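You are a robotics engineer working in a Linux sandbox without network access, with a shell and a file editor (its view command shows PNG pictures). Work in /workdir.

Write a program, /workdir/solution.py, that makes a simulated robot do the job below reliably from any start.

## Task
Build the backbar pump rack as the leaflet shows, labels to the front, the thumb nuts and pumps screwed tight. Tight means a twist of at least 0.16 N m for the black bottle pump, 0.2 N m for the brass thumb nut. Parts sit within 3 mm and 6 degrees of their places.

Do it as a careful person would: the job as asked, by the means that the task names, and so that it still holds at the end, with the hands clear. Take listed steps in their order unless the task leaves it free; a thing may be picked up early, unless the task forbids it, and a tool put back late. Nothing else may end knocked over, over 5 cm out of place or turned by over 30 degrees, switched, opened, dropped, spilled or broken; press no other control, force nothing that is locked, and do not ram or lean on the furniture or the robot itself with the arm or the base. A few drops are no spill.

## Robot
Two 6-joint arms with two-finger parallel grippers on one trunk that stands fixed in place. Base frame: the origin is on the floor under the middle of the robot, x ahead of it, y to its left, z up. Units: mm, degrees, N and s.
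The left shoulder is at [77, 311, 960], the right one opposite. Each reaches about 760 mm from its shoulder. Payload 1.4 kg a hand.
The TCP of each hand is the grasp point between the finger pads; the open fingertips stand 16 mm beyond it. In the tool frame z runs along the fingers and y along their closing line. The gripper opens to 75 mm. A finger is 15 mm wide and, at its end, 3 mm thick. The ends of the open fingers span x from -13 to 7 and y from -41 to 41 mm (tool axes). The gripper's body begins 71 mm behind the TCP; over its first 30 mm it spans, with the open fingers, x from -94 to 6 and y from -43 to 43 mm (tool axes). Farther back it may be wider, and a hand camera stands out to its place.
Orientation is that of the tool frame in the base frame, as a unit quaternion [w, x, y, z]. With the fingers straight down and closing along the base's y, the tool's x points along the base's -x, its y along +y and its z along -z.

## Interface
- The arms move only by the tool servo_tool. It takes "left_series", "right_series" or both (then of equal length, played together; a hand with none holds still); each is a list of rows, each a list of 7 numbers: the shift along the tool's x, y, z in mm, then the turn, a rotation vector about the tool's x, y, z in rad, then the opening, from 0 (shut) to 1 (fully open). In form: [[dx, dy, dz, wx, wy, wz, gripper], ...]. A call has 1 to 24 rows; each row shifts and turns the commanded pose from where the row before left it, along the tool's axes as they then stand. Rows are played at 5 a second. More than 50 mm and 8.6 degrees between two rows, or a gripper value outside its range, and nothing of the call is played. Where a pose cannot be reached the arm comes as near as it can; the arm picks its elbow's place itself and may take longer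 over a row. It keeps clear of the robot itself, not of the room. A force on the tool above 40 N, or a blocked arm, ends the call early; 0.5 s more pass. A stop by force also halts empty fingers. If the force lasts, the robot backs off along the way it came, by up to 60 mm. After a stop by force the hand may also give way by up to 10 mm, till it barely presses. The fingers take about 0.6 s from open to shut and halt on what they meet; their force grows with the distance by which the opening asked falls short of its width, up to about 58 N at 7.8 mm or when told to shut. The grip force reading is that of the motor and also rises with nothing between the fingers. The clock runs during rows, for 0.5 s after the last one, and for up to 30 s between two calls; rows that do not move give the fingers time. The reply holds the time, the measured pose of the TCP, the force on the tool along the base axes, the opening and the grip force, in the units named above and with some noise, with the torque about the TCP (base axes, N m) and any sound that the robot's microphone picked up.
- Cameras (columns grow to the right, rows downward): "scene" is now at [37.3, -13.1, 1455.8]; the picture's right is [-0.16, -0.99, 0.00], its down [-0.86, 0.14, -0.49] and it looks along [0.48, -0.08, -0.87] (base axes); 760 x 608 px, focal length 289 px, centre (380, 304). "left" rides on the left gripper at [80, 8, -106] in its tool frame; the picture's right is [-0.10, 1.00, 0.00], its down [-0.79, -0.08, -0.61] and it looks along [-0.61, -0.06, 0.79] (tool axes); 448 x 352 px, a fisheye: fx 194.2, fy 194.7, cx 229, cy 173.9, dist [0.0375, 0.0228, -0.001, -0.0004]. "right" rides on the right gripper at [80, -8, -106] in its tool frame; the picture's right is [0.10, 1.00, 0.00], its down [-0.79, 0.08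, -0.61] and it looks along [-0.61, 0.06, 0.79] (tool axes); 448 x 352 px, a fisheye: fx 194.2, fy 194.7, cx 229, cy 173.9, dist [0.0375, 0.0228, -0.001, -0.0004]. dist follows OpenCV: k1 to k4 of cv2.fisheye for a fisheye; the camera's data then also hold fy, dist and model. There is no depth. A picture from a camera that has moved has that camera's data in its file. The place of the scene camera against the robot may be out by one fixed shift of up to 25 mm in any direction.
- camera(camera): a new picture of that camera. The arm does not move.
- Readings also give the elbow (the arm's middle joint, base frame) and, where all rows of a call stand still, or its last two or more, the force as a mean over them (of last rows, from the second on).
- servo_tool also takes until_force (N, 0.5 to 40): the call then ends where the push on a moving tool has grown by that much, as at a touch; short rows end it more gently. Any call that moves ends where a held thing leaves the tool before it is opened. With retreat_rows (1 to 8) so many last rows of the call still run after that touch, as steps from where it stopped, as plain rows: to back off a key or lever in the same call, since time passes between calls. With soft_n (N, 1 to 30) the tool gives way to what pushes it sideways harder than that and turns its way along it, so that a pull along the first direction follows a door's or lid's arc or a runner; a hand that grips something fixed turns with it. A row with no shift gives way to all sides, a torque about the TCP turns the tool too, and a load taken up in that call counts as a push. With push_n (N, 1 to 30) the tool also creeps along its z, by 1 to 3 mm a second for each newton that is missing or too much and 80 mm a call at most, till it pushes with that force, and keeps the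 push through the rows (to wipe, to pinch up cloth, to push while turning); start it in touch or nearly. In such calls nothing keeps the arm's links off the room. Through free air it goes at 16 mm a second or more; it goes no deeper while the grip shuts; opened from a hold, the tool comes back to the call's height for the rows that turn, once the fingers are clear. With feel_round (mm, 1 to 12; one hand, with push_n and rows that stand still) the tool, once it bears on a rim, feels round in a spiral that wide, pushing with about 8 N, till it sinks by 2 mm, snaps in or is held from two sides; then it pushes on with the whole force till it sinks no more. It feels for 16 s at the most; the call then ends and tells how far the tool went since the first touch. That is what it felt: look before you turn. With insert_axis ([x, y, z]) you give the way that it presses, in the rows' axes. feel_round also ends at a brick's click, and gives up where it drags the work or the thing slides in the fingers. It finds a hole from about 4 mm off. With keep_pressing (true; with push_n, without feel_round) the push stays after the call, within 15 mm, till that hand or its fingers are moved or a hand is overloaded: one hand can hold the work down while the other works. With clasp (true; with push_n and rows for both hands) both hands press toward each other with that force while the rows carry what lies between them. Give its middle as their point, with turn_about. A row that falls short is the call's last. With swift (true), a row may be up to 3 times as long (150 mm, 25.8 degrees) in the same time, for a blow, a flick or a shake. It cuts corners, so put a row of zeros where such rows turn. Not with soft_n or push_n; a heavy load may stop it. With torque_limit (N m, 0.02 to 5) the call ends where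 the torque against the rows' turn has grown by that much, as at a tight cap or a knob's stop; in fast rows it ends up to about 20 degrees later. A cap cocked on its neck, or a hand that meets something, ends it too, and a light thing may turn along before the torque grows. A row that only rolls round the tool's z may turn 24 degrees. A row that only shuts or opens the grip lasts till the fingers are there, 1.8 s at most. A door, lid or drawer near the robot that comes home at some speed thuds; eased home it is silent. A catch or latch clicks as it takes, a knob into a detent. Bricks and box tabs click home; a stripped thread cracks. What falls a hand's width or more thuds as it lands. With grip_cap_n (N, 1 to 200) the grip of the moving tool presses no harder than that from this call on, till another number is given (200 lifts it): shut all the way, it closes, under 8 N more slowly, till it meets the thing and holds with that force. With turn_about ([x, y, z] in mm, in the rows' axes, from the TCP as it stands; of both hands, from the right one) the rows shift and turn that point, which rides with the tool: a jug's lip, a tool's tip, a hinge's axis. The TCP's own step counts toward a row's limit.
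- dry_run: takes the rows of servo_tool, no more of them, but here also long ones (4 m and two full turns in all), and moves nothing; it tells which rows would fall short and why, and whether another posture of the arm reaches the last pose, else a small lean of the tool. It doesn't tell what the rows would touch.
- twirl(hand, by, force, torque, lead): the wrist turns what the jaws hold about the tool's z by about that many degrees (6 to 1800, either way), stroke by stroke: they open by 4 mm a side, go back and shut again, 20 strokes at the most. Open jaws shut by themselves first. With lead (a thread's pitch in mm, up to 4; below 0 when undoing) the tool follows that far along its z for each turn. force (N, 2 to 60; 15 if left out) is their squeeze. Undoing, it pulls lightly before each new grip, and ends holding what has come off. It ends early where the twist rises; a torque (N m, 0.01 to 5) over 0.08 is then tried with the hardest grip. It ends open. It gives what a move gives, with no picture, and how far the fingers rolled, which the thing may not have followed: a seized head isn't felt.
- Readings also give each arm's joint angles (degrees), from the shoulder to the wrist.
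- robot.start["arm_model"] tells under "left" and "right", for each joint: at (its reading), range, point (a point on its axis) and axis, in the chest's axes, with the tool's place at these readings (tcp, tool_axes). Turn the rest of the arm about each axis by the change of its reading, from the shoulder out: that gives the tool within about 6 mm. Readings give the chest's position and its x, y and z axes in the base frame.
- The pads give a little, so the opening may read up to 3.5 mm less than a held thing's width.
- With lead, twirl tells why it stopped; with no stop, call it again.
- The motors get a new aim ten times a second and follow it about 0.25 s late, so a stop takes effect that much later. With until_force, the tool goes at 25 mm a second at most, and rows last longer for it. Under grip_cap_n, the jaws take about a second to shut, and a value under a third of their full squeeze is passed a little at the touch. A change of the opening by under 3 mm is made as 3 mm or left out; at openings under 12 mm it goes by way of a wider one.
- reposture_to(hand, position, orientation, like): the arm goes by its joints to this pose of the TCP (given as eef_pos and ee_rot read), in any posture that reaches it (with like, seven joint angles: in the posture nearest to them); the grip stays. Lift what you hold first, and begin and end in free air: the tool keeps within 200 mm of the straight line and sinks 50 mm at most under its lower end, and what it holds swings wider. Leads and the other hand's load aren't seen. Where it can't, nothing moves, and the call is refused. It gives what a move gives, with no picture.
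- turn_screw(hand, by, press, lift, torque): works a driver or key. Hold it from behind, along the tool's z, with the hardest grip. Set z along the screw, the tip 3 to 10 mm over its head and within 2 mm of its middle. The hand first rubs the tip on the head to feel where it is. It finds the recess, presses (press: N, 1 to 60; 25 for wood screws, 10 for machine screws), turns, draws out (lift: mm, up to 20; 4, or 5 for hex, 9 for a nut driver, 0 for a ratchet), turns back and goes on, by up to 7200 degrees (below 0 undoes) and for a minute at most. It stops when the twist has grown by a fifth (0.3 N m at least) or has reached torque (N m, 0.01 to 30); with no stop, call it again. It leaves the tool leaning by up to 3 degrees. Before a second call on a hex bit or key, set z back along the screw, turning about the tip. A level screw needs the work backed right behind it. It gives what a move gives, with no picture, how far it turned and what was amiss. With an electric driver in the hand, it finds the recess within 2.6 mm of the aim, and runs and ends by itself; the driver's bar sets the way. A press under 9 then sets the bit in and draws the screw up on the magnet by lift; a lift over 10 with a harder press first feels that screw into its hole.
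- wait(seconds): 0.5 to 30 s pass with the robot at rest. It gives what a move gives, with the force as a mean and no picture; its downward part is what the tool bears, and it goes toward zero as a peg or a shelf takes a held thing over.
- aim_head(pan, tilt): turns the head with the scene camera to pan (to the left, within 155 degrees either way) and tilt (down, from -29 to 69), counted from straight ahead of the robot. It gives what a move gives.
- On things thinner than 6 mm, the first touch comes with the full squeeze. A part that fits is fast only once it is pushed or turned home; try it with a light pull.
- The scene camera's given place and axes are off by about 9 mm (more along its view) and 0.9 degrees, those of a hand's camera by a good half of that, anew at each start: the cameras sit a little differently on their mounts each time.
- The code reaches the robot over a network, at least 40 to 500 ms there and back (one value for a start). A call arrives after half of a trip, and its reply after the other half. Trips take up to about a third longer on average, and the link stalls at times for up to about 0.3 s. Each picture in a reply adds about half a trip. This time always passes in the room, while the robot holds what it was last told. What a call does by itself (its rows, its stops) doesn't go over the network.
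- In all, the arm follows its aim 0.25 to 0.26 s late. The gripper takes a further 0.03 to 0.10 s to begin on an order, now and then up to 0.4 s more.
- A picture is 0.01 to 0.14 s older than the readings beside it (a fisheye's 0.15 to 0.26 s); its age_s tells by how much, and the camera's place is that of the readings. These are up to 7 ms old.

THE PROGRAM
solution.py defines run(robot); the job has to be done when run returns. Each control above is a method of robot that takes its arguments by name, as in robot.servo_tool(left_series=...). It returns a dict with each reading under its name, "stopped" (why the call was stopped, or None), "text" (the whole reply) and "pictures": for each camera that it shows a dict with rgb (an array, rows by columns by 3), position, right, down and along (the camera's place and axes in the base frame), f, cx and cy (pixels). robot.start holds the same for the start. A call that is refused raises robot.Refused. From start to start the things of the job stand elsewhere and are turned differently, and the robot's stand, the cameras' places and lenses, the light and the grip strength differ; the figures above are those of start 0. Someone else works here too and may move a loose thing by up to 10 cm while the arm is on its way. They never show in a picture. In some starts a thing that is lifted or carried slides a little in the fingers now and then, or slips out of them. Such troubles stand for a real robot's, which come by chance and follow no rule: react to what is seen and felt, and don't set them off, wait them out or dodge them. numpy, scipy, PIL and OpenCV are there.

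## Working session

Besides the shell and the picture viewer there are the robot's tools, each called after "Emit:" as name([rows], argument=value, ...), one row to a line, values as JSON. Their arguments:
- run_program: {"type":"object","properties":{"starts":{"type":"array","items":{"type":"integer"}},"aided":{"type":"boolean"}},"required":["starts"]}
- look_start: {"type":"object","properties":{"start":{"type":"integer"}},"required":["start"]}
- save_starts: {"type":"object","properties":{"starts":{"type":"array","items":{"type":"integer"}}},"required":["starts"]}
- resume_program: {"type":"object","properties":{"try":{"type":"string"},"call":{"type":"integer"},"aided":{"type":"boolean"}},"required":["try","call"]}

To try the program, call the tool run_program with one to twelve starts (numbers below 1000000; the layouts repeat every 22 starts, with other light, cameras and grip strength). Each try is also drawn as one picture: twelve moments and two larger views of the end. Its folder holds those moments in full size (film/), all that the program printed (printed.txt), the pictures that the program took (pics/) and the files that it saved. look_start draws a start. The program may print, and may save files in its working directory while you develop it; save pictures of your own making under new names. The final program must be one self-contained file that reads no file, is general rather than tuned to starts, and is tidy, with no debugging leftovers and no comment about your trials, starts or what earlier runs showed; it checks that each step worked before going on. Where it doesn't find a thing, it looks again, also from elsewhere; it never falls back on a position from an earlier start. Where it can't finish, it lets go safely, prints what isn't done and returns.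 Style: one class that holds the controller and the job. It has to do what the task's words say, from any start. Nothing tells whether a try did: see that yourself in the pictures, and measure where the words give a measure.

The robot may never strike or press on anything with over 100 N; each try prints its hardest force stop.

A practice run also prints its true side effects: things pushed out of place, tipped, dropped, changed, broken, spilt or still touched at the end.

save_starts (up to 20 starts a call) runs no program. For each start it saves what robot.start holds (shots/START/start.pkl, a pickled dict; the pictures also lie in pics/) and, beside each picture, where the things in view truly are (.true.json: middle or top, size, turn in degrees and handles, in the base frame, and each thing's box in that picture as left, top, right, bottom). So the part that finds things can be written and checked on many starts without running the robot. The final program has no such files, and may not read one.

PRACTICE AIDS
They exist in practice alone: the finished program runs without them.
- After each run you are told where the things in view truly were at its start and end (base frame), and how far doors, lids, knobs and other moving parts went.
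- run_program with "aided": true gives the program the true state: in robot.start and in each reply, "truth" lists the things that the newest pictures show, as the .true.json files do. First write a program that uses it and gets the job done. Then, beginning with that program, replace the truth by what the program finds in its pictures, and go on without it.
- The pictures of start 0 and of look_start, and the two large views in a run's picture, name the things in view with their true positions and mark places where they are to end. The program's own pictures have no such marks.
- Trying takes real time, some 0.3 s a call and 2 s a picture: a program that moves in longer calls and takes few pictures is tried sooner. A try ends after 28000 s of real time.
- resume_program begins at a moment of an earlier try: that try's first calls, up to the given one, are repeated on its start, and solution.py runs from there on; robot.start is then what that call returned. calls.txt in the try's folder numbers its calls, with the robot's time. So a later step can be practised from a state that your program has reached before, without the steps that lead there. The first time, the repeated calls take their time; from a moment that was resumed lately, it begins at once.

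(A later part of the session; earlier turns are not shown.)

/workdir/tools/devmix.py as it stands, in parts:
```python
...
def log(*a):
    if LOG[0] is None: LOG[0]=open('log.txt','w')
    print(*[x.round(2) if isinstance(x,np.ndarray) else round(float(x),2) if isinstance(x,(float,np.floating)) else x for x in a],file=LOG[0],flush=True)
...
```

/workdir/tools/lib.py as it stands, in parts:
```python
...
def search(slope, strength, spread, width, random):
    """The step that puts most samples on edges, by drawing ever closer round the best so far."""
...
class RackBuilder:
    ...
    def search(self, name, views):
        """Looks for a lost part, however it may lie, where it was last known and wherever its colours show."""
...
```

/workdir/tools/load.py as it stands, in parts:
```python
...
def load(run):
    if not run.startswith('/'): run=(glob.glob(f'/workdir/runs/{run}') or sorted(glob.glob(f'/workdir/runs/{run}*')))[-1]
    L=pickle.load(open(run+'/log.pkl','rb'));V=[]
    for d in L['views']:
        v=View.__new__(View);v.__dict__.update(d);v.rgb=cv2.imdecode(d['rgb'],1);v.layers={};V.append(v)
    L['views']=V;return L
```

Emit:
run_program(starts=[67,69,71,73,76,77,78,79,81,83,84,85], aided=true)

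```text
start 67: the program ran to its end; ended at 2107 s after 914 calls; force stops 0; side effects: none; picture: runs/042_start67/film.png
truly, at the start (base frame, mm): purple backbar bottle middle [544.0, 145.0, 801.0], turned -5.0 degrees; purple name tag middle [352.0, 23.0, 763.0], turned -97.0 degrees; orange backbar bottle middle [641.0, 284.0, 801.0], turned -100.0 degrees; orange name tag middle [343.0, -48.0, 763.0], turned -97.0 degrees; green backbar bottle middle [446.0, 326.0, 801.0], turned -152.0 degrees; green name tag middle [360.0, 95.0, 763.0], turned -97.0 degrees; white keeper plate middle [421.0, -215.0, 756.0], turned -2.0 degrees; black drip pan middle [566.0, -313.0, 748.0], turned 2.0 degrees; steel drip grate middle [507.0, -420.0, 752.0], turned -7.0 degrees; black bottle pump middle [379.0, 248.0, 816.0], turned -90.0 degrees; black bottle pump middle [454.0, 248.0, 816.0], turned -90.0 degrees; black bottle pump middle [529.0, 248.0, 816.0], turned -90.0 degrees; brass thumb nut middle [301.0, -325.0, 746.0], turned -99.0 degrees; brass thumb nut middle [356.0, -314.0, 746.0], turned -72.0 degrees; wooden plate rest middle [421.0, -215.0, 747.0], turned -92.0 degrees; small yellow t-shirt middle [438.0, 558.0, 770.0], its own corners (two of the hem, then the upper outer ends) [[422.0, 593.0, 748.0], [420.0, 566.0, 741.0], [352.0, 501.0, 741.0], [538.0, 587.0, 741.0]], the middle of its top edge [463.0, 516.0, 741.0], 21% lying open
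truly, at the end (base frame, mm): purple backbar bottle middle [516.0, 36.0, 809.0], turned -90.0 degrees; purple name tag middle [407.0, 38.0, 766.0], turned -91.0 degrees; orange backbar bottle middle [515.0, -36.0, 809.0], turned -89.0 degrees; orange name tag middle [407.0, -35.0, 766.0], turned -91.0 degrees; green backbar bottle middle [514.0, -108.0, 809.0], turned 91.0 degrees; green name tag middle [406.0, -107.0, 766.0], turned -91.0 degrees; white keeper plate middle [515.0, -35.0, 850.0], turned 89.0 degrees; black drip pan middle [449.0, -34.0, 756.0], turned 89.0 degrees; steel drip grate middle [450.0, -36.0, 764.0], turned 88.0 degrees; black bottle pump middle [509.0, -36.0, 831.0], turned -89.0 degrees; black bottle pump middle [510.0, 36.0, 831.0], turned -90.0 degrees; black bottle pump middle [508.0, -108.0, 831.0], turned -91.0 degrees; brass thumb nut middle [513.0, -159.0, 859.0], turned 4.0 degrees; brass thumb nut middle [516.0, 87.0, 859.0], turned 25.0 degrees; small yellow t-shirt middle [438.0, 558.0, 770.0], its own corners (two of the hem, then the upper outer ends) [[422.0, 593.0, 748.0], [420.0, 566.0, 741.0], [352.0, 501.0, 741.0], [538.0, 587.0, 741.0]], the middle of its top edge [463.0, 516.0, 741.0], 21% lying open; folded yellow t-shirt middle [405.0, 820.0, 771.0], turned -179.0 degrees
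built 14 in 2106

start 69: the program ran to its end; ended at 1871 s after 948 calls; force stops 0; side effects: none; picture: runs/042_start69/film.png
truly, at the start (base frame, mm): purple backbar bottle middle [731.0, 281.0, 801.0], turned -17.0 degrees; purple name tag middle [378.0, 24.0, 763.0], turned -71.0 degrees; orange backbar bottle middle [348.0, 343.0, 801.0], turned -158.0 degrees; orange name tag middle [401.0, -44.0, 763.0], turned -71.0 degrees; green backbar bottle middle [653.0, 270.0, 801.0], turned -155.0 degrees; green name tag middle [355.0, 92.0, 763.0], turned -71.0 degrees; white keeper plate middle [502.0, -180.0, 756.0], turned -5.0 degrees; black drip pan middle [515.0, -383.0, 748.0], turned 177.0 degrees; steel drip grate middle [550.0, -306.0, 752.0], turned -2.0 degrees; black bottle pump middle [429.0, 298.0, 816.0], turned -90.0 degrees; black bottle pump middle [504.0, 298.0, 816.0], turned -90.0 degrees; black bottle pump middle [579.0, 298.0, 816.0], turned -90.0 degrees; brass thumb nut middle [349.0, -248.0, 746.0], turned 33.0 degrees; brass thumb nut middle [377.0, -360.0, 746.0], turned -100.0 degrees; wooden tag holder middle [378.0, 24.0, 748.0], turned -71.0 degrees; small yellow t-shirt middle [488.0, 608.0, 770.0], its own corners (two of the hem, then the upper outer ends) [[472.0, 643.0, 748.0], [470.0, 616.0, 741.0], [402.0, 551.0, 741.0], [588.0, 637.0, 741.0]], the middle of its top edge [513.0, 566.0, 741.0], 21% lying open
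truly, at the end (base frame, mm): purple backbar bottle middle [566.0, 87.0, 809.0], turned -89.0 degrees; purple name tag middle [458.0, 88.0, 766.0], turned -90.0 degrees; orange backbar bottle middle [566.0, 15.0, 809.0], turned 91.0 degrees; orange name tag middle [457.0, 15.0, 766.0], turned -90.0 degrees; green backbar bottle middle [566.0, -57.0, 809.0], turned 91.0 degrees; green name tag middle [458.0, -57.0, 766.0], turned -90.0 degrees; white keeper plate middle [566.0, 15.0, 850.0], turned 90.0 degrees; black drip pan middle [501.0, 16.0, 756.0], turned -90.0 degrees; steel drip grate middle [502.0, 17.0, 764.0], turned 89.0 degrees; black bottle pump middle [560.0, -57.0, 831.0], turned -89.0 degrees; black bottle pump middle [560.0, 87.0, 831.0], turned -90.0 degrees; black bottle pump middle [560.0, 14.0, 831.0], turned -87.0 degrees; brass thumb nut middle [566.0, 138.0, 859.0], turned 129.0 degrees; brass thumb nut middle [566.0, -108.0, 859.0], turned -7.0 degrees; small yellow t-shirt middle [488.0, 608.0, 770.0], its own corners (two of the hem, then the upper outer ends) [[472.0, 643.0, 748.0], [470.0, 616.0, 741.0], [402.0, 551.0, 741.0], [588.0, 637.0, 741.0]], the middle of its top edge [513.0, 566.0, 741.0], 21% lying open
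built 14 in 1871

start 71: the program ran to its end; ended at 2165 s after 1069 calls; force stops 0; side effects: none; picture: runs/042_start71/film.png
truly, at the start (base frame, mm): purple backbar bottle middle [591.0, 315.0, 801.0], turned 39.0 degrees; purple name tag middle [425.0, -14.0, 763.0], turned -108.0 degrees; orange backbar bottle middle [755.0, 265.0, 801.0], turned 76.0 degrees; orange name tag middle [403.0, -83.0, 763.0], turned -108.0 degrees; green backbar bottle middle [507.0, 165.0, 801.0], turned -54.0 degrees; green name tag middle [447.0, 54.0, 763.0], turned -108.0 degrees; white keeper plate middle [550.0, -222.0, 756.0], turned -3.0 degrees; black drip pan middle [598.0, -299.0, 748.0], turned -1.0 degrees; steel drip grate middle [571.0, -411.0, 752.0], turned -29.0 degrees; black bottle pump middle [479.0, 248.0, 816.0], turned -90.0 degrees; black bottle pump middle [554.0, 248.0, 816.0], turned -90.0 degrees; black bottle pump middle [629.0, 248.0, 816.0], turned -90.0 degrees; brass thumb nut middle [455.0, -287.0, 746.0], turned -85.0 degrees; brass thumb nut middle [439.0, -372.0, 746.0], turned -103.0 degrees; wooden tag holder middle [425.0, -14.0, 748.0], turned -108.0 degrees; wooden plate rest middle [550.0, -222.0, 747.0], turned -93.0 degrees
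truly, at the end (base frame, mm): purple backbar bottle middle [616.0, 36.0, 809.0], turned 91.0 degrees; purple name tag middle [508.0, 37.0, 766.0], turned -90.0 degrees; orange backbar bottle middle [616.0, -36.0, 809.0], turned 91.0 degrees; orange name tag middle [507.0, -35.0, 766.0], turned -90.0 degrees; green backbar bottle middle [615.0, -108.0, 809.0], turned -89.0 degrees; green name tag middle [507.0, -106.0, 766.0], turned -90.0 degrees; white keeper plate middle [615.0, -37.0, 850.0], turned 89.0 degrees; black drip pan middle [551.0, -34.0, 756.0], turned 90.0 degrees; steel drip grate middle [552.0, -34.0, 764.0], turned -90.0 degrees; black bottle pump middle [609.0, -108.0, 831.0], turned -90.0 degrees; black bottle pump middle [610.0, -36.0, 831.0], turned -90.0 degrees; black bottle pump middle [610.0, 36.0, 831.0], turned -88.0 degrees; brass thumb nut middle [617.0, 87.0, 859.0], turned -53.0 degrees; brass thumb nut middle [614.0, -159.0, 859.0], turned -102.0 degrees; small yellow t-shirt middle [538.0, 558.0, 770.0], its own corners (two of the hem, then the upper outer ends) [[522.0, 593.0, 748.0], [520.0, 566.0, 741.0], [452.0, 501.0, 741.0], [638.0, 587.0, 741.0]], the middle of its top edge [563.0, 516.0, 741.0], 21% lying open
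built 14 in 2165

start 73: the program ran to its end; ended at 2280 s after 1183 calls; force stops 0; side effects: none; picture: runs/042_start73/film.png
truly, at the start (base frame, mm): purple backbar bottle middle [512.0, 245.0, 801.0], turned -6.0 degrees; purple name tag middle [433.0, 49.0, 763.0], turned -103.0 degrees; orange backbar bottle middle [740.0, 381.0, 801.0], turned -129.0 degrees; orange name tag middle [417.0, -21.0, 763.0], turned -103.0 degrees; green backbar bottle middle [411.0, 222.0, 801.0], turned -129.0 degrees; green name tag middle [449.0, 119.0, 763.0], turned -103.0 degrees; white keeper plate middle [531.0, -126.0, 756.0], turned -5.0 degrees; black drip pan middle [575.0, -200.0, 748.0], turned 2.0 degrees; steel drip grate middle [591.0, -307.0, 752.0], turned 20.0 degrees; black bottle pump middle [479.0, 348.0, 816.0], turned -90.0 degrees; black bottle pump middle [554.0, 348.0, 816.0], turned -90.0 degrees; black bottle pump middle [629.0, 348.0, 816.0], turned -90.0 degrees; brass thumb nut middle [436.0, -187.0, 746.0], turned -97.0 degrees; brass thumb nut middle [429.0, -301.0, 746.0], turned -80.0 degrees; small yellow t-shirt middle [538.0, 658.0, 770.0], its own corners (two of the hem, then the upper outer ends) [[522.0, 693.0, 748.0], [520.0, 666.0, 741.0], [452.0, 601.0, 741.0], [638.0, 687.0, 741.0]], the middle of its top edge [563.0, 616.0, 741.0], 21% lying open
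truly, at the end (base frame, mm): purple backbar bottle middle [616.0, 137.0, 809.0], turned -89.0 degrees; purple name tag middle [507.0, 137.0, 766.0], turned -90.0 degrees; orange backbar bottle middle [616.0, 65.0, 809.0], turned -89.0 degrees; orange name tag middle [508.0, 65.0, 766.0], turned -90.0 degrees; green backbar bottle middle [615.0, -7.0, 809.0], turned -89.0 degrees; green name tag middle [508.0, -7.0, 766.0], turned -90.0 degrees; white keeper plate middle [616.0, 64.0, 850.0], turned -91.0 degrees; black drip pan middle [551.0, 65.0, 756.0], turned 89.0 degrees; steel drip grate middle [552.0, 66.0, 764.0], turned 89.0 degrees; black bottle pump middle [609.0, -7.0, 830.0], turned -90.0 degrees; black bottle pump middle [610.0, 65.0, 831.0], turned -88.0 degrees; black bottle pump middle [610.0, 137.0, 830.0], turned -90.0 degrees; brass thumb nut middle [616.0, 188.0, 859.0], turned -106.0 degrees; brass thumb nut middle [615.0, -58.0, 859.0], turned -77.0 degrees
built 14 in 2280

start 76: the program ran to its end; ended at 2450 s after 1022 calls; force stops 0; side effects: none; picture: runs/042_start76/film.png
truly, at the start (base frame, mm): purple backbar bottle middle [748.0, 210.0, 801.0], turned 41.0 degrees; purple name tag middle [369.0, 33.0, 763.0], turned -101.0 degrees; orange backbar bottle middle [353.0, 212.0, 801.0], turned -78.0 degrees; orange name tag middle [355.0, -38.0, 763.0], turned -101.0 degrees; green backbar bottle middle [519.0, 124.0, 801.0], turned -158.0 degrees; green name tag middle [382.0, 103.0, 763.0], turned -101.0 degrees; white keeper plate middle [470.0, -276.0, 756.0], turned 7.0 degrees; black drip pan middle [425.0, -484.0, 748.0], turned 179.0 degrees; steel drip grate middle [527.0, -393.0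, 752.0], turned 177.0 degrees; black bottle pump middle [429.0, 198.0, 816.0], turned -90.0 degrees; black bottle pump middle [504.0, 198.0, 816.0], turned -90.0 degrees; black bottle pump middle [579.0, 198.0, 816.0], turned -90.0 degrees; brass thumb nut middle [349.0, -364.0, 746.0], turned -81.0 degrees; brass thumb nut middle [360.0, -422.0, 746.0], turned -78.0 degrees; small yellow t-shirt middle [488.0, 508.0, 770.0], its own corners (two of the hem, then the upper outer ends) [[472.0, 543.0, 748.0], [470.0, 516.0, 741.0], [402.0, 451.0, 741.0], [588.0, 537.0, 741.0]], the middle of its top edge [513.0, 466.0, 741.0], 21% lying open; wooden plate rest middle [470.0, -276.0, 747.0], turned -83.0 degrees
truly, at the end (base frame, mm): purple backbar bottle middle [566.0, -14.0, 809.0], turned 91.0 degrees; purple name tag middle [458.0, -14.0, 766.0], turned -90.0 degrees; orange backbar bottle middle [566.0, -86.0, 809.0], turned -89.0 degrees; orange name tag middle [458.0, -85.0, 766.0], turned -90.0 degrees; green backbar bottle middle [566.0, -158.0, 809.0], turned 91.0 degrees; green name tag middle [458.0, -156.0, 766.0], turned -90.0 degrees; white keeper plate middle [566.0, -85.0, 850.0], turned 90.0 degrees; black drip pan middle [501.0, -84.0, 756.0], turned -91.0 degrees; steel drip grate middle [502.0, -84.0, 764.0], turned -91.0 degrees; black bottle pump middle [560.0, -158.0, 831.0], turned -89.0 degrees; black bottle pump middle [560.0, -86.0, 830.0], turned -90.0 degrees; black bottle pump middle [560.0, -14.0, 830.0], turned -91.0 degrees; brass thumb nut middle [567.0, 37.0, 859.0], turned 15.0 degrees; brass thumb nut middle [565.0, -209.0, 859.0], turned -42.0 degrees; small yellow t-shirt middle [488.0, 508.0, 770.0], its own corners (two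 of the hem, then the upper outer ends) [[472.0, 543.0, 748.0], [470.0, 516.0, 741.0], [402.0, 451.0, 741.0], [588.0, 537.0, 741.0]], the middle of its top edge [513.0, 466.0, 741.0], 21% lying open; folded yellow t-shirt middle [455.0, 770.0, 771.0], turned -179.0 degrees
built 14 in 2450

start 77: the program ran to its end; ended at 2094 s after 988 calls; force stops 0; side effects: none; picture: runs/042_start77/film.png
truly, at the start (base frame, mm): purple backbar bottle middle [721.0, 352.0, 801.0], turned 5.0 degrees; purple name tag middle [379.0, 34.0, 763.0], turned -95.0 degrees; orange backbar bottle middle [373.0, 232.0, 801.0], turned 80.0 degrees; orange name tag middle [372.0, -37.0, 763.0], turned -95.0 degrees; green backbar bottle middle [549.0, 218.0, 801.0], turned -94.0 degrees; green name tag middle [385.0, 106.0, 763.0], turned -95.0 degrees; white keeper plate middle [502.0, -186.0, 756.0], turned 1.0 degrees; black drip pan middle [578.0, -277.0, 748.0], turned -7.0 degrees; steel drip grate middle [540.0, -364.0, 752.0], turned 6.0 degrees; black bottle pump middle [429.0, 298.0, 816.0], turned -90.0 degrees; black bottle pump middle [504.0, 298.0, 816.0], turned -90.0 degrees; black bottle pump middle [579.0, 298.0, 816.0], turned -90.0 degrees; brass thumb nut middle [382.0, -126.0, 746.0], turned 63.0 degrees; brass thumb nut middle [437.0, -270.0, 746.0], turned -118.0 degrees; wooden tag holder middle [379.0, 34.0, 748.0], turned -95.0 degrees; wooden plate rest middle [502.0, -186.0, 747.0], turned -89.0 degrees
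truly, at the end (base frame, mm): purple backbar bottle middle [566.0, 86.0, 809.0], turned -89.0 degrees; purple name tag middle [459.0, 87.0, 766.0], turned -91.0 degrees; orange backbar bottle middle [566.0, 14.0, 809.0], turned 91.0 degrees; orange name tag middle [458.0, 15.0, 766.0], turned -90.0 degrees; green backbar bottle middle [565.0, -58.0, 809.0], turned -89.0 degrees; green name tag middle [457.0, -56.0, 766.0], turned -91.0 degrees; white keeper plate middle [566.0, 14.0, 850.0], turned 90.0 degrees; black drip pan middle [500.0, 16.0, 756.0], turned 90.0 degrees; steel drip grate middle [502.0, 17.0, 764.0], turned 90.0 degrees; black bottle pump middle [559.0, -58.0, 830.0], turned -91.0 degrees; black bottle pump middle [560.0, 14.0, 830.0], turned -89.0 degrees; black bottle pump middle [560.0, 86.0, 831.0], turned -89.0 degrees; brass thumb nut middle [567.0, 137.0, 859.0], turned 71.0 degrees; brass thumb nut middle [565.0, -109.0, 859.0], turned -150.0 degrees; small yellow t-shirt middle [488.0, 608.0, 770.0], its own corners (two of the hem, then the upper outer ends) [[472.0, 643.0, 748.0], [470.0, 616.0, 741.0], [402.0, 551.0, 741.0], [588.0, 637.0, 741.0]], the middle of its top edge [513.0, 566.0, 741.0], 21% lying open
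built 14 in 2094

start 78: the program ran to its end; ended at 1676 s after 826 calls; force stops 0; side effects: none; picture: runs/042_start78/film.png
truly, at the start (base frame, mm): purple backbar bottle middle [662.0, 368.0, 801.0], turned 113.0 degrees; purple name tag middle [346.0, 48.0, 763.0], turned -89.0 degrees; orange backbar bottle middle [304.0, 422.0, 801.0], turned 61.0 degrees; orange name tag middle [347.0, -24.0, 763.0], turned -89.0 degrees; green backbar bottle middle [347.0, 213.0, 801.0], turned 163.0 degrees; green name tag middle [345.0, 120.0, 763.0], turned -89.0 degrees; white keeper plate middle [467.0, -127.0, 756.0], turned -7.0 degrees; black drip pan middle [509.0, -344.0, 748.0], turned -6.0 degrees; steel drip grate middle [507.0, -252.0, 752.0], turned -6.0 degrees; black bottle pump middle [379.0, 348.0, 816.0], turned -90.0 degrees; black bottle pump middle [454.0, 348.0, 816.0], turned -90.0 degrees; black bottle pump middle [529.0, 348.0, 816.0], turned -90.0 degrees; brass thumb nut middle [292.0, -115.0, 746.0], turned 21.0 degrees; brass thumb nut middle [344.0, -269.0, 746.0], turned -55.0 degrees; small yellow t-shirt middle [438.0, 658.0, 770.0], its own corners (two of the hem, then the upper outer ends) [[422.0, 693.0, 748.0], [420.0, 666.0, 741.0], [352.0, 601.0, 741.0], [538.0, 687.0, 741.0]], the middle of its top edge [463.0, 616.0, 741.0], 21% lying open; wooden plate rest middle [467.0, -127.0, 747.0], turned -97.0 degrees
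truly, at the end (base frame, mm): purple backbar bottle middle [515.0, 136.0, 809.0], turned 90.0 degrees; purple name tag middle [407.0, 137.0, 766.0], turned -91.0 degrees; orange backbar bottle middle [514.0, 64.0, 809.0], turned -89.0 degrees; orange name tag middle [406.0, 66.0, 766.0], turned -91.0 degrees; green backbar bottle middle [514.0, -9.0, 809.0], turned 89.0 degrees; green name tag middle [405.0, -7.0, 766.0], turned -91.0 degrees; white keeper plate middle [514.0, 64.0, 850.0], turned 90.0 degrees; black drip pan middle [448.0, 64.0, 756.0], turned 90.0 degrees; steel drip grate middle [449.0, 64.0, 764.0], turned 90.0 degrees; black bottle pump middle [508.0, -9.0, 831.0], turned -91.0 degrees; black bottle pump middle [508.0, 64.0, 831.0], turned -89.0 degrees; black bottle pump middle [509.0, 136.0, 830.0], turned -90.0 degrees; brass thumb nut middle [515.0, 187.0, 859.0], turned 116.0 degrees; brass thumb nut middle [512.0, -59.0, 859.0], turned 31.0 degrees; small yellow t-shirt middle [438.0, 658.0, 770.0], its own corners (two of the hem, then the upper outer ends) [[422.0, 693.0, 748.0], [420.0, 666.0, 741.0], [352.0, 601.0, 741.0], [538.0, 687.0, 741.0]], the middle of its top edge [463.0, 616.0, 741.0], 21% lying open
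built 14 in 1676

start 79: the program ran to its end; ended at 2019 s after 956 calls; force stops 0; side effects: none; picture: runs/042_start79/film.png
truly, at the start (base frame, mm): purple backbar bottle middle [581.0, 200.0, 801.0], turned -176.0 degrees; purple name tag middle [378.0, 48.0, 763.0], turned -81.0 degrees; orange backbar bottle middle [753.0, 249.0, 801.0], turned -90.0 degrees; orange name tag middle [389.0, -23.0, 763.0], turned -81.0 degrees; green backbar bottle middle [356.0, 267.0, 801.0], turned 14.0 degrees; green name tag middle [366.0, 119.0, 763.0], turned -81.0 degrees; white keeper plate middle [511.0, -185.0, 756.0], turned 2.0 degrees; black drip pan middle [549.0, -311.0, 748.0], turned -170.0 degrees; steel drip grate middle [559.0, -389.0, 752.0], turned -180.0 degrees; black bottle pump middle [429.0, 298.0, 816.0], turned -90.0 degrees; black bottle pump middle [504.0, 298.0, 816.0], turned -90.0 degrees; black bottle pump middle [579.0, 298.0, 816.0], turned -90.0 degrees; brass thumb nut middle [345.0, -233.0, 746.0], turned 2.0 degrees; brass thumb nut middle [399.0, -274.0, 746.0], turned -88.0 degrees; wooden tag holder middle [378.0, 48.0, 748.0], turned -81.0 degrees; wooden plate rest middle [511.0, -185.0, 747.0], turned -88.0 degrees
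truly, at the end (base frame, mm): purple backbar bottle middle [566.0, 86.0, 809.0], turned 91.0 degrees; purple name tag middle [458.0, 87.0, 766.0], turned -90.0 degrees; orange backbar bottle middle [565.0, 14.0, 809.0], turned -89.0 degrees; orange name tag middle [457.0, 15.0, 766.0], turned -90.0 degrees; green backbar bottle middle [565.0, -58.0, 809.0], turned -89.0 degrees; green name tag middle [457.0, -56.0, 766.0], turned -90.0 degrees; white keeper plate middle [565.0, 15.0, 850.0], turned 90.0 degrees; black drip pan middle [500.0, 16.0, 756.0], turned -90.0 degrees; steel drip grate middle [501.0, 15.0, 764.0], turned -90.0 degrees; black bottle pump middle [559.0, -58.0, 830.0], turned -90.0 degrees; black bottle pump middle [559.0, 14.0, 830.0], turned -92.0 degrees; black bottle pump middle [560.0, 86.0, 831.0], turned -89.0 degrees; brass thumb nut middle [567.0, 137.0, 859.0], turned 37.0 degrees; brass thumb nut middle [564.0, -109.0, 859.0], turned -27.0 degrees; small yellow t-shirt middle [488.0, 608.0, 770.0], its own corners (two of the hem, then the upper outer ends) [[472.0, 643.0, 748.0], [470.0, 616.0, 741.0], [402.0, 551.0, 741.0], [588.0, 637.0, 741.0]], the middle of its top edge [513.0, 566.0, 741.0], 21% lying open
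built 14 in 2019

start 81: the program ran to its end; ended at 2025 s after 921 calls; force stops 0; side effects: none; picture: runs/042_start81/film.png
truly, at the start (base frame, mm): purple backbar bottle middle [331.0, 429.0, 801.0], turned -5.0 degrees; purple name tag middle [301.0, 26.0, 763.0], turned -85.0 degrees; orange backbar bottle middle [407.0, 430.0, 801.0], turned -135.0 degrees; orange name tag middle [308.0, -46.0, 763.0], turned -85.0 degrees; green backbar bottle middle [667.0, 410.0, 801.0], turned -57.0 degrees; green name tag middle [294.0, 98.0, 763.0], turned -85.0 degrees; white keeper plate middle [435.0, -134.0, 756.0], turned 2.0 degrees; black drip pan middle [583.0, -218.0, 748.0], turned 4.0 degrees; steel drip grate middle [454.0, -300.0, 752.0], turned 178.0 degrees; black bottle pump middle [379.0, 348.0, 816.0], turned -90.0 degrees; black bottle pump middle [454.0, 348.0, 816.0], turned -90.0 degrees; black bottle pump middle [529.0, 348.0, 816.0], turned -90.0 degrees; brass thumb nut middle [449.0, -235.0, 746.0], turned 111.0 degrees; brass thumb nut middle [361.0, -226.0, 746.0], turned -82.0 degrees; wooden tag holder middle [301.0, 26.0, 748.0], turned -85.0 degrees; wooden plate rest middle [435.0, -134.0, 747.0], turned -88.0 degrees
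truly, at the end (base frame, mm): purple backbar bottle middle [516.0, 137.0, 809.0], turned -89.0 degrees; purple name tag middle [408.0, 137.0, 766.0], turned -90.0 degrees; orange backbar bottle middle [516.0, 65.0, 809.0], turned 91.0 degrees; orange name tag middle [408.0, 65.0, 766.0], turned -90.0 degrees; green backbar bottle middle [515.0, -7.0, 809.0], turned -89.0 degrees; green name tag middle [407.0, -7.0, 766.0], turned -90.0 degrees; white keeper plate middle [516.0, 64.0, 850.0], turned 90.0 degrees; black drip pan middle [451.0, 65.0, 756.0], turned 90.0 degrees; steel drip grate middle [452.0, 63.0, 764.0], turned -90.0 degrees; black bottle pump middle [509.0, -7.0, 831.0], turned -91.0 degrees; black bottle pump middle [510.0, 65.0, 831.0], turned -89.0 degrees; black bottle pump middle [510.0, 137.0, 831.0], turned -88.0 degrees; brass thumb nut middle [516.0, 188.0, 859.0], turned -170.0 degrees; brass thumb nut middle [515.0, -58.0, 859.0], turned 12.0 degrees; small yellow t-shirt middle [438.0, 658.0, 770.0], its own corners (two of the hem, then the upper outer ends) [[422.0, 693.0, 748.0], [420.0, 666.0, 741.0], [352.0, 601.0, 741.0], [538.0, 687.0, 741.0]], the middle of its top edge [463.0, 616.0, 741.0], 21% lying open
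built 14 in 2024

start 83: the program ran to its end; ended at 1875 s after 914 calls; force stops 0; side effects: none; picture: runs/042_start83/film.png
truly, at the start (base frame, mm): purple backbar bottle middle [583.0, 177.0, 801.0], turned -85.0 degrees; purple name tag middle [386.0, 25.0, 763.0], turned -96.0 degrees; orange backbar bottle middle [663.0, 290.0, 801.0], turned -178.0 degrees; orange name tag middle [378.0, -46.0, 763.0], turned -96.0 degrees; green backbar bottle middle [355.0, 264.0, 801.0], turned -76.0 degrees; green name tag middle [394.0, 97.0, 763.0], turned -96.0 degrees; white keeper plate middle [509.0, -238.0, 756.0], turned 1.0 degrees; black drip pan middle [530.0, -303.0, 748.0], turned 0.0 degrees; steel drip grate middle [547.0, -389.0, 752.0], turned -15.0 degrees; black bottle pump middle [429.0, 248.0, 816.0], turned -90.0 degrees; black bottle pump middle [504.0, 248.0, 816.0], turned -90.0 degrees; black bottle pump middle [579.0, 248.0, 816.0], turned -90.0 degrees; brass thumb nut middle [369.0, -180.0, 746.0], turned -119.0 degrees; brass thumb nut middle [419.0, -388.0, 746.0], turned -94.0 degrees; wooden tag holder middle [386.0, 25.0, 748.0], turned -96.0 degrees; small yellow t-shirt middle [488.0, 558.0, 770.0], its own corners (two of the hem, then the upper outer ends) [[472.0, 593.0, 748.0], [470.0, 566.0, 741.0], [402.0, 501.0, 741.0], [588.0, 587.0, 741.0]], the middle of its top edge [513.0, 516.0, 741.0], 21% lying open
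truly, at the end (base frame, mm): purple backbar bottle middle [567.0, 36.0, 809.0], turned -89.0 degrees; purple name tag middle [458.0, 38.0, 766.0], turned -90.0 degrees; orange backbar bottle middle [566.0, -35.0, 809.0], turned 90.0 degrees; orange name tag middle [458.0, -35.0, 766.0], turned -91.0 degrees; green backbar bottle middle [565.0, -107.0, 809.0], turned -89.0 degrees; green name tag middle [457.0, -107.0, 766.0], turned -90.0 degrees; white keeper plate middle [566.0, -37.0, 850.0], turned 90.0 degrees; black drip pan middle [502.0, -34.0, 756.0], turned 89.0 degrees; steel drip grate middle [503.0, -34.0, 764.0], turned 89.0 degrees; black bottle pump middle [559.0, -107.0, 830.0], turned -90.0 degrees; black bottle pump middle [560.0, -35.0, 830.0], turned -92.0 degrees; black bottle pump middle [561.0, 36.0, 831.0], turned -88.0 degrees; brass thumb nut middle [565.0, -159.0, 859.0], turned -173.0 degrees; brass thumb nut middle [567.0, 87.0, 859.0], turned -55.0 degrees; small yellow t-shirt middle [488.0, 558.0, 770.0], its own corners (two of the hem, then the upper outer ends) [[472.0, 593.0, 748.0], [470.0, 566.0, 741.0], [402.0, 501.0, 741.0], [588.0, 587.0, 741.0]], the middle of its top edge [513.0, 516.0, 741.0], 21% lying open
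built 14 in 1875

start 84: the program ran to its end; ended at 2493 s after 1104 calls; force stops 0; side effects: none; picture: runs/042_start84/film.png
truly, at the start (base frame, mm): purple backbar bottle middle [676.0, -77.0, 801.0], turned -148.0 degrees; purple name tag middle [408.0, -282.0, 763.0], turned -149.0 degrees; orange backbar bottle middle [664.0, -308.0, 801.0], turned -120.0 degrees; orange name tag middle [346.0, -319.0, 763.0], turned -149.0 degrees; green backbar bottle middle [524.0, -146.0, 801.0], turned -10.0 degrees; green name tag middle [469.0, -245.0, 763.0], turned -149.0 degrees; white keeper plate middle [346.0, -510.0, 756.0], turned -44.0 degrees; black drip pan middle [271.0, -609.0, 748.0], turned -19.0 degrees; steel drip grate middle [188.0, -693.0, 752.0], turned 140.0 degrees; black bottle pump middle [620.0, -128.0, 816.0], turned -135.0 degrees; black bottle pump middle [673.0, -181.0, 816.0], turned -135.0 degrees; black bottle pump middle [726.0, -234.0, 816.0], turned -135.0 degrees; brass thumb nut middle [197.0, -498.0, 746.0], turned -149.0 degrees; brass thumb nut middle [143.0, -480.0, 746.0], turned -152.0 degrees; wooden tag holder middle [408.0, -282.0, 748.0], turned -149.0 degrees; wooden plate rest middle [346.0, -510.0, 747.0], turned -134.0 degrees
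truly, at the end (base frame, mm): purple backbar bottle middle [568.0, -374.0, 809.0], turned -133.0 degrees; purple name tag middle [492.0, -298.0, 766.0], turned -134.0 degrees; orange backbar bottle middle [517.0, -425.0, 809.0], turned -133.0 degrees; orange name tag middle [441.0, -349.0, 766.0], turned -134.0 degrees; green backbar bottle middle [467.0, -476.0, 809.0], turned -134.0 degrees; green name tag middle [390.0, -400.0, 766.0], turned -135.0 degrees; white keeper plate middle [517.0, -426.0, 850.0], turned 45.0 degrees; black drip pan middle [472.0, -379.0, 756.0], turned 45.0 degrees; steel drip grate middle [472.0, -382.0, 764.0], turned -135.0 degrees; black bottle pump middle [462.0, -472.0, 830.0], turned -136.0 degrees; black bottle pump middle [513.0, -421.0, 831.0], turned -136.0 degrees; black bottle pump middle [564.0, -370.0, 831.0], turned -133.0 degrees; brass thumb nut middle [604.0, -338.0, 859.0], turned -171.0 degrees; brass thumb nut middle [430.0, -512.0, 859.0], turned -86.0 degrees; wooden plate rest middle [346.0, -510.0, 747.0], turned -134.0 degrees; steel pump rack middle [487.0, -395.0, 801.0], turned -135.0 degrees
built 14 in 2493

start 85: the program ran to its end; ended at 2122 s after 983 calls; force stops 0; side effects: none; picture: runs/042_start85/film.png
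truly, at the start (base frame, mm): purple backbar bottle middle [369.0, 326.0, 801.0], turned -84.0 degrees; purple name tag middle [367.0, 119.0, 763.0], turned -88.0 degrees; orange backbar bottle middle [571.0, 299.0, 801.0], turned -115.0 degrees; orange name tag middle [369.0, 47.0, 763.0], turned -88.0 degrees; green backbar bottle middle [595.0, 465.0, 801.0], turned -82.0 degrees; green name tag middle [364.0, 191.0, 763.0], turned -88.0 degrees; white keeper plate middle [511.0, -62.0, 756.0], turned -1.0 degrees; black drip pan middle [544.0, -142.0, 748.0], turned -9.0 degrees; steel drip grate middle [523.0, -239.0, 752.0], turned 7.0 degrees; black bottle pump middle [429.0, 398.0, 816.0], turned -90.0 degrees; black bottle pump middle [504.0, 398.0, 816.0], turned -90.0 degrees; black bottle pump middle [579.0, 398.0, 816.0], turned -90.0 degrees; brass thumb nut middle [384.0, -142.0, 746.0], turned 130.0 degrees; brass thumb nut middle [382.0, -211.0, 746.0], turned 167.0 degrees; small yellow t-shirt middle [488.0, 708.0, 770.0], its own corners (two of the hem, then the upper outer ends) [[472.0, 743.0, 748.0], [470.0, 716.0, 741.0], [402.0, 651.0, 741.0], [588.0, 737.0, 741.0]], the middle of its top edge [513.0, 666.0, 741.0], 21% lying open
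truly, at the end (base frame, mm): purple backbar bottle middle [566.0, 188.0, 809.0], turned -89.0 degrees; purple name tag middle [458.0, 187.0, 766.0], turned -91.0 degrees; orange backbar bottle middle [566.0, 115.0, 809.0], turned 92.0 degrees; orange name tag middle [459.0, 115.0, 766.0], turned -90.0 degrees; green backbar bottle middle [567.0, 43.0, 809.0], turned -90.0 degrees; green name tag middle [459.0, 42.0, 766.0], turned -90.0 degrees; white keeper plate middle [567.0, 116.0, 850.0], turned -90.0 degrees; black drip pan middle [502.0, 116.0, 756.0], turned 90.0 degrees; steel drip grate middle [502.0, 117.0, 764.0], turned 89.0 degrees; black bottle pump middle [561.0, 43.0, 831.0], turned -90.0 degrees; black bottle pump middle [560.0, 116.0, 830.0], turned -93.0 degrees; black bottle pump middle [560.0, 188.0, 831.0], turned -89.0 degrees; brass thumb nut middle [566.0, 238.0, 859.0], turned -171.0 degrees; brass thumb nut middle [567.0, -8.0, 859.0], turned 138.0 degrees; small yellow t-shirt middle [488.0, 708.0, 770.0], its own corners (two of the hem, then the upper outer ends) [[472.0, 743.0, 748.0], [470.0, 716.0, 741.0], [402.0, 651.0, 741.0], [588.0, 737.0, 741.0]], the middle of its top edge [513.0, 666.0, 741.0], 21% lying open
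built 14 in 2122
```

```bash
cd /workdir; for r in runs/042_start*; do echo "== $r"; grep -E "TROUBLE|FAILED|INSPECT|relay|poor view|left the tool" $r/log.txt | cut -c1-170; done
```

```text
== runs/042_start67
281 651 TROUBLE the nut 1 is not where it was
INSPECT nut 1 True at [-147. -366.    6.] base [ 316. -401.  745.] lean 0 <325 -401 746 y-93 t0>
== runs/042_start69
== runs/042_start71
261 474 relay 7.42 [-22.65  44.52   7.72  -0.12  -0.48  59.71]
267 512 TROUBLE the nut 1 is not where it was
INSPECT nut 1 True at [-195. -198.    6.] base [ 384. -227.  744.] lean 0 <380 -233 746 y-102 t0>
== runs/042_start73
1044 2034 TROUBLE the orange tag has slid in the fingers
INSPECT orange tag True at [-160.  -84.   22.] base [403. -26. 763.] lean 0 <415 -19 763 y-103 t0>
== runs/042_start76
811 1988 TROUBLE the grate is not where it was
INSPECT grate True at [  89. -302.   12.] base [ 602. -395.  745.] lean 0 <614 -387 752 y175 t0>
== runs/042_start77
43 78 relay 8.82 [-69.15 196.96   0.     0.     0.    90.  ]
226 443 TROUBLE the nut 1 has slid in the fingers
INSPECT nut 1 True at [-20.  41.  15.] base [502.  53. 747.] lean 0 <505 56 754 y97 t0>
== runs/042_start78
== runs/042_start79
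== runs/042_start81
188 392 TROUBLE the fingers missed the nut 1
INSPECT nut 1 True at [ -34. -248.    6.] base [ 435. -185.  742.] lean 0 <441 -184 746 y108 t0>
== runs/042_start83
703 1497 TROUBLE the pan is not where it was
INSPECT pan True at [ -67. -277.    8.] base [ 453. -308.  747.] lean 2 <457 -311 748 y0 t0>
== runs/042_start84
   [call 90 stopped: stopped in row 5 (right hand): the held thing left the tool; the commanded pose is now the measured one ['stopped in row 5 (right hand): the held thi
92 202 TROUBLE the right arm stopped in row 5 (right hand): the held thing left the tool; the commanded pose is now the measured one
INSPECT orange bottle True at [ 32. 203.  25.] base [ 659. -283.  755.] lean 90 <654 -276 764 y25 t90>
142 308 relay -4.65 [-195.5  -383.4    23.2  -110.4   -29.58 -110.4 ]
INSPECT orange bottle False at [-143. -355.   23.] base [ 137. -547.  761.] lean 90 <95 -568 764 y-106 t90>
181 421 TROUBLE the orange bottle is not where it was left
INSPECT orange bottle False at [-143. -355.   23.] base [ 137. -547.  761.] lean 90 <95 -568 764 y-106 t90>
INSPECT orange bottle True at [-154. -399.   25.] base [  98. -569.  762.] lean 89 <95 -568 764 y-106 t90>
233 548 relay 9.53 [ -23.11   45.19    6.76    0.33    0.14 -179.97]
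INSPECT orange bottle True at [-23.  44.  69.] base [ 507. -354.  801.] lean 0 <503 -349 809 y-136 t0>
457 1070 relay 8.39 [  49.73 -354.4     0.      0.      0.     60.  ]
913 2124 TROUBLE the fingers missed the pan
INSPECT pan True at [  -5. -289.    8.] base [ 281. -599.  743.] lean 0 <279 -596 748 y-19 t0>
== runs/042_start85
90 191 TROUBLE the orange bottle has slipped out
   [call 91 stopped: stopped in row 1 (left hand): the held thing left the tool; the commanded pose is now the measured one ['stopped in row 1 (left hand): the held thing
93 194 TROUBLE the left arm stopped in row 1 (left hand): the held thing left the tool; the commanded pose is now the measured one
INSPECT orange bottle True at [ 51. 178.  62.] base [561. 304. 797.] lean 0 <575 293 801 y-130 t0>
   [call 184 stopped: stopped in row 4 (left hand): the held thing left the tool; the commanded pose is now the measured one ['stopped in row 4 (left hand): the held thin
186 393 TROUBLE the left arm stopped in row 4 (left hand): the held thing left the tool; the commanded pose is now the measured one
INSPECT green bottle True at [ 68. 350.  63.] base [576. 476. 797.] lean 2 <594 465 801 y-78 t0>
```

View /workdir/runs/042_start71/film.png

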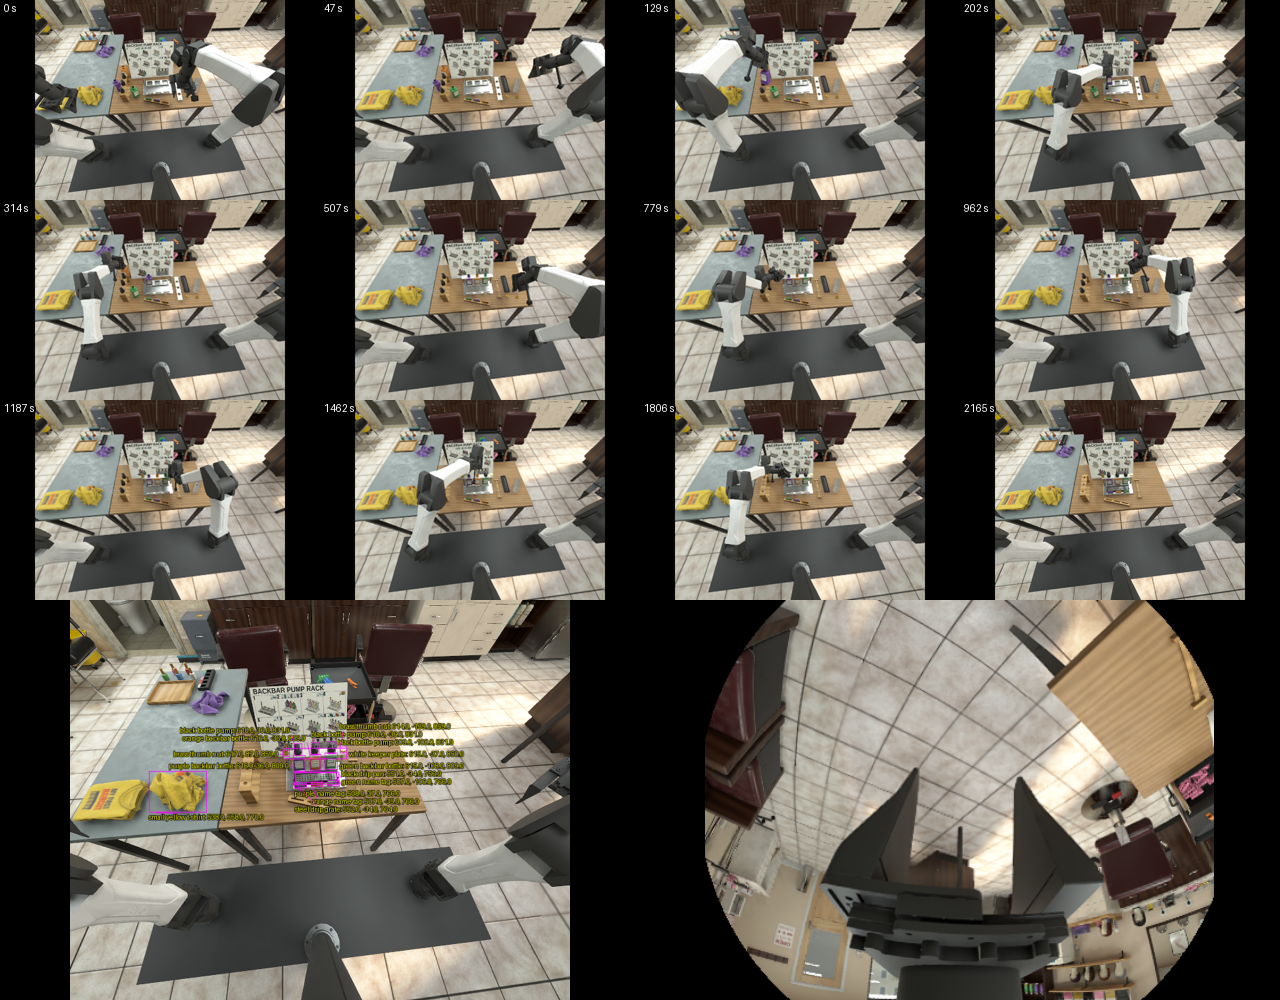

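```bash
cd /workdir/tools; cat > z9.py <<'EOF'
import pickle,glob,re,numpy as np
for run in sorted(glob.glob('/workdir/runs/042_start*')):
    L=pickle.load(open(run+'/log.pkl','rb'));txt=open(run+'/log.txt').read();row=[]
    T=[c for c in L['calls'] if 'torque_limit' in c[2]]
    for name,c in re.findall(r'MARK (\w+ \d) tight call (\d+)',txt):
        r=[]
        for x in [t for t in T if t[0]<=int(c)][-2:]:
            h='left' if 'left_series' in x[2] else 'right';s=x[3]['stopped'] or '-'
            m=re.search(r'([\d.]+) N m',s)
            r.append('%s/%.2f'%(m[1] if m else ('left' if 'left the' in s else s[:8]),x[3][h+'_wrist_torque'][2]))
        row.append(name[0]+' '+','.join(r))
    print(run[-2:],' | '.join(row))
print([t[3]['stopped'] for t in T if t[3]['stopped']][:2])
EOF
python3 z9.py; grep -h " nozzle " ../runs/042_start*/log.txt | awk '{printf "%s/%s ", $4,$5} END{print ""}' | fold -w 200; grep -h "sound\|crack\|thud" ../runs/042_start*/log.txt | cut -c1-200 | sort | uniq -c | sort -rn | head -20; tail -5 ../runs/042_start71/calls.txt | cut -c1-200; ls ../runs/042_start71/pics | tail -8
```

```text
67 n stopped /-0.07,stopped /-0.13 | n stopped /-0.02,stopped /-0.04 | p stopped /0.00,stopped /-0.23 | p stopped /0.01,stopped /-0.16 | p stopped /0.05,stopped /-0.25
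69 n stopped /-0.03,stopped /0.05 | n stopped /-0.03,stopped /-0.02 | p stopped /-0.03,stopped /-0.17 | p stopped /-0.02,stopped /-0.30 | p stopped /-0.07,stopped /-0.32
71 n stopped /-0.07,stopped /-0.18 | n stopped /-0.05,stopped /0.14 | p stopped /-0.07,stopped /-0.28 | p stopped /-0.05,stopped /-0.31 | p stopped /-0.05,stopped /-0.33
73 n stopped /-0.11,stopped /-0.07 | n stopped /-0.01,stopped /-0.06 | p stopped /-0.17,stopped /-0.13 | p stopped /-0.03,stopped /-0.34 | p stopped /-0.04,stopped /-0.16
76 n stopped /-0.03,stopped /-0.05 | n stopped /0.06,stopped /-0.05 | p stopped /0.00,stopped /-0.22 | p stopped /0.01,stopped /-0.19 | p stopped /0.01,stopped /-0.14
77 n stopped /-0.07,stopped /-0.05 | n stopped /-0.02,stopped /-0.04 | p stopped /-0.14,stopped /-0.21 | p stopped /-0.03,stopped /-0.17 | p stopped /-0.01,stopped /-0.21
78 n stopped /-0.07,stopped /-0.14 | n stopped /-0.04,stopped /-0.16 | p stopped /-0.06,stopped /-0.22 | p stopped /0.00,stopped /-0.28 | p stopped /-0.01,stopped /-0.21
79 n stopped /-0.04,stopped /-0.02 | n stopped /0.01,stopped /-0.02 | p stopped /0.03,stopped /-0.20 | p stopped /-0.05,stopped /-0.18 | p stopped /-0.04,stopped /-0.20
81 n stopped /0.07,stopped /-0.07 | n stopped /-0.09,stopped /-0.07 | p stopped /-0.03,stopped /-0.30 | p stopped /0.06,stopped /-0.25 | p stopped /0.00,stopped /-0.26
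83 n stopped /-0.07,stopped /-0.04 | n stopped /0.08,stopped /-0.09 | p stopped /-0.01,stopped /-0.22 | p stopped /-0.03,stopped /-0.04 | p stopped /-0.06,stopped /-0.26
84 n stopped /-0.09,stopped /-0.05 | n stopped /-0.07,stopped /-0.07 | p stopped /-0.09,stopped /0.00 | p stopped /0.01,stopped /-0.16 | p stopped /-0.04,stopped /-0.21
85 n stopped /-0.07,stopped /-0.07 | n stopped /-0.03,stopped /-0.15 | p stopped /0.01,stopped /-0.28 | p stopped /-0.06,stopped /0.00 | p stopped /0.01,stopped /0.02
['stopped in row 3 (left hand): the torque grew by the amount asked; the commanded pose is now the measured one', 'stopped in row 5 (left hand): the torque grew by the amount asked; the commanded pose is now the measured one']
1.86/-4.0 -1.88/0.0 0.57/-4.0 -4.52/8.0 4.14/-4.0 0.23/0.0 4.39/0.0 1.64/0.0 465.11/0.0 3.68/-4.0 0.07/4.0 8.15/-4.0 2.31/0.0 -2.38/0.0 -1.25/4.0 -0.72/0.0 -0.46/0.0 6.62/-4.0 1.92/0.0 1.76/0.0 0.03/0
.0 4.4/-4.0 -0.36/4.0 7.69/-4.0 1.33/0.0 -0.39/0.0 -1.25/4.0 7.23/-4.0 2.26/0.0 7.4/-4.0 1.45/0.0 0.15/0.0 -1.45/0.0 8.81/-4.0 2.37/0.0 9.27/-4.0 2.39/0.0 0.32/0.0 1.08/0.0 12.04/-8.0 3.2/0.0 9.85/-4.
0 2.43/0.0 3.61/-4.0 0.39/0.0 4.2/-4.0 -0.94/0.0 9.21/-4.0 1.62/0.0 4.51/0.0 -0.76/0.0 11.57/-8.0 3.47/0.0 11.7/-8.0 3.39/0.0 1.59/0.0 1.34/0.0 6.26/-4.0 1.27/0.0 9.53/-4.0 2.81/0.0 4.96/-8.0 -2.68/0.
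0 6.11/-4.0 1.66/0.0 10.99/-8.0 1.88/0.0 -0.72/0.0 -0.38/4.0 6.39/-8.0 -2.05/0.0 10.09/-4.0 4.44/-4.0 
1065 2156.4 s servo_tool
1066 2158.2 s servo_tool
1067 2158.3 s camera
1068 2159.6 s servo_tool
1069 2164.7 s servo_tool
986_right.json
986_right.png
988_right.json
988_right.png
991_right.json
991_right.png
997_right.json
997_right.png
```

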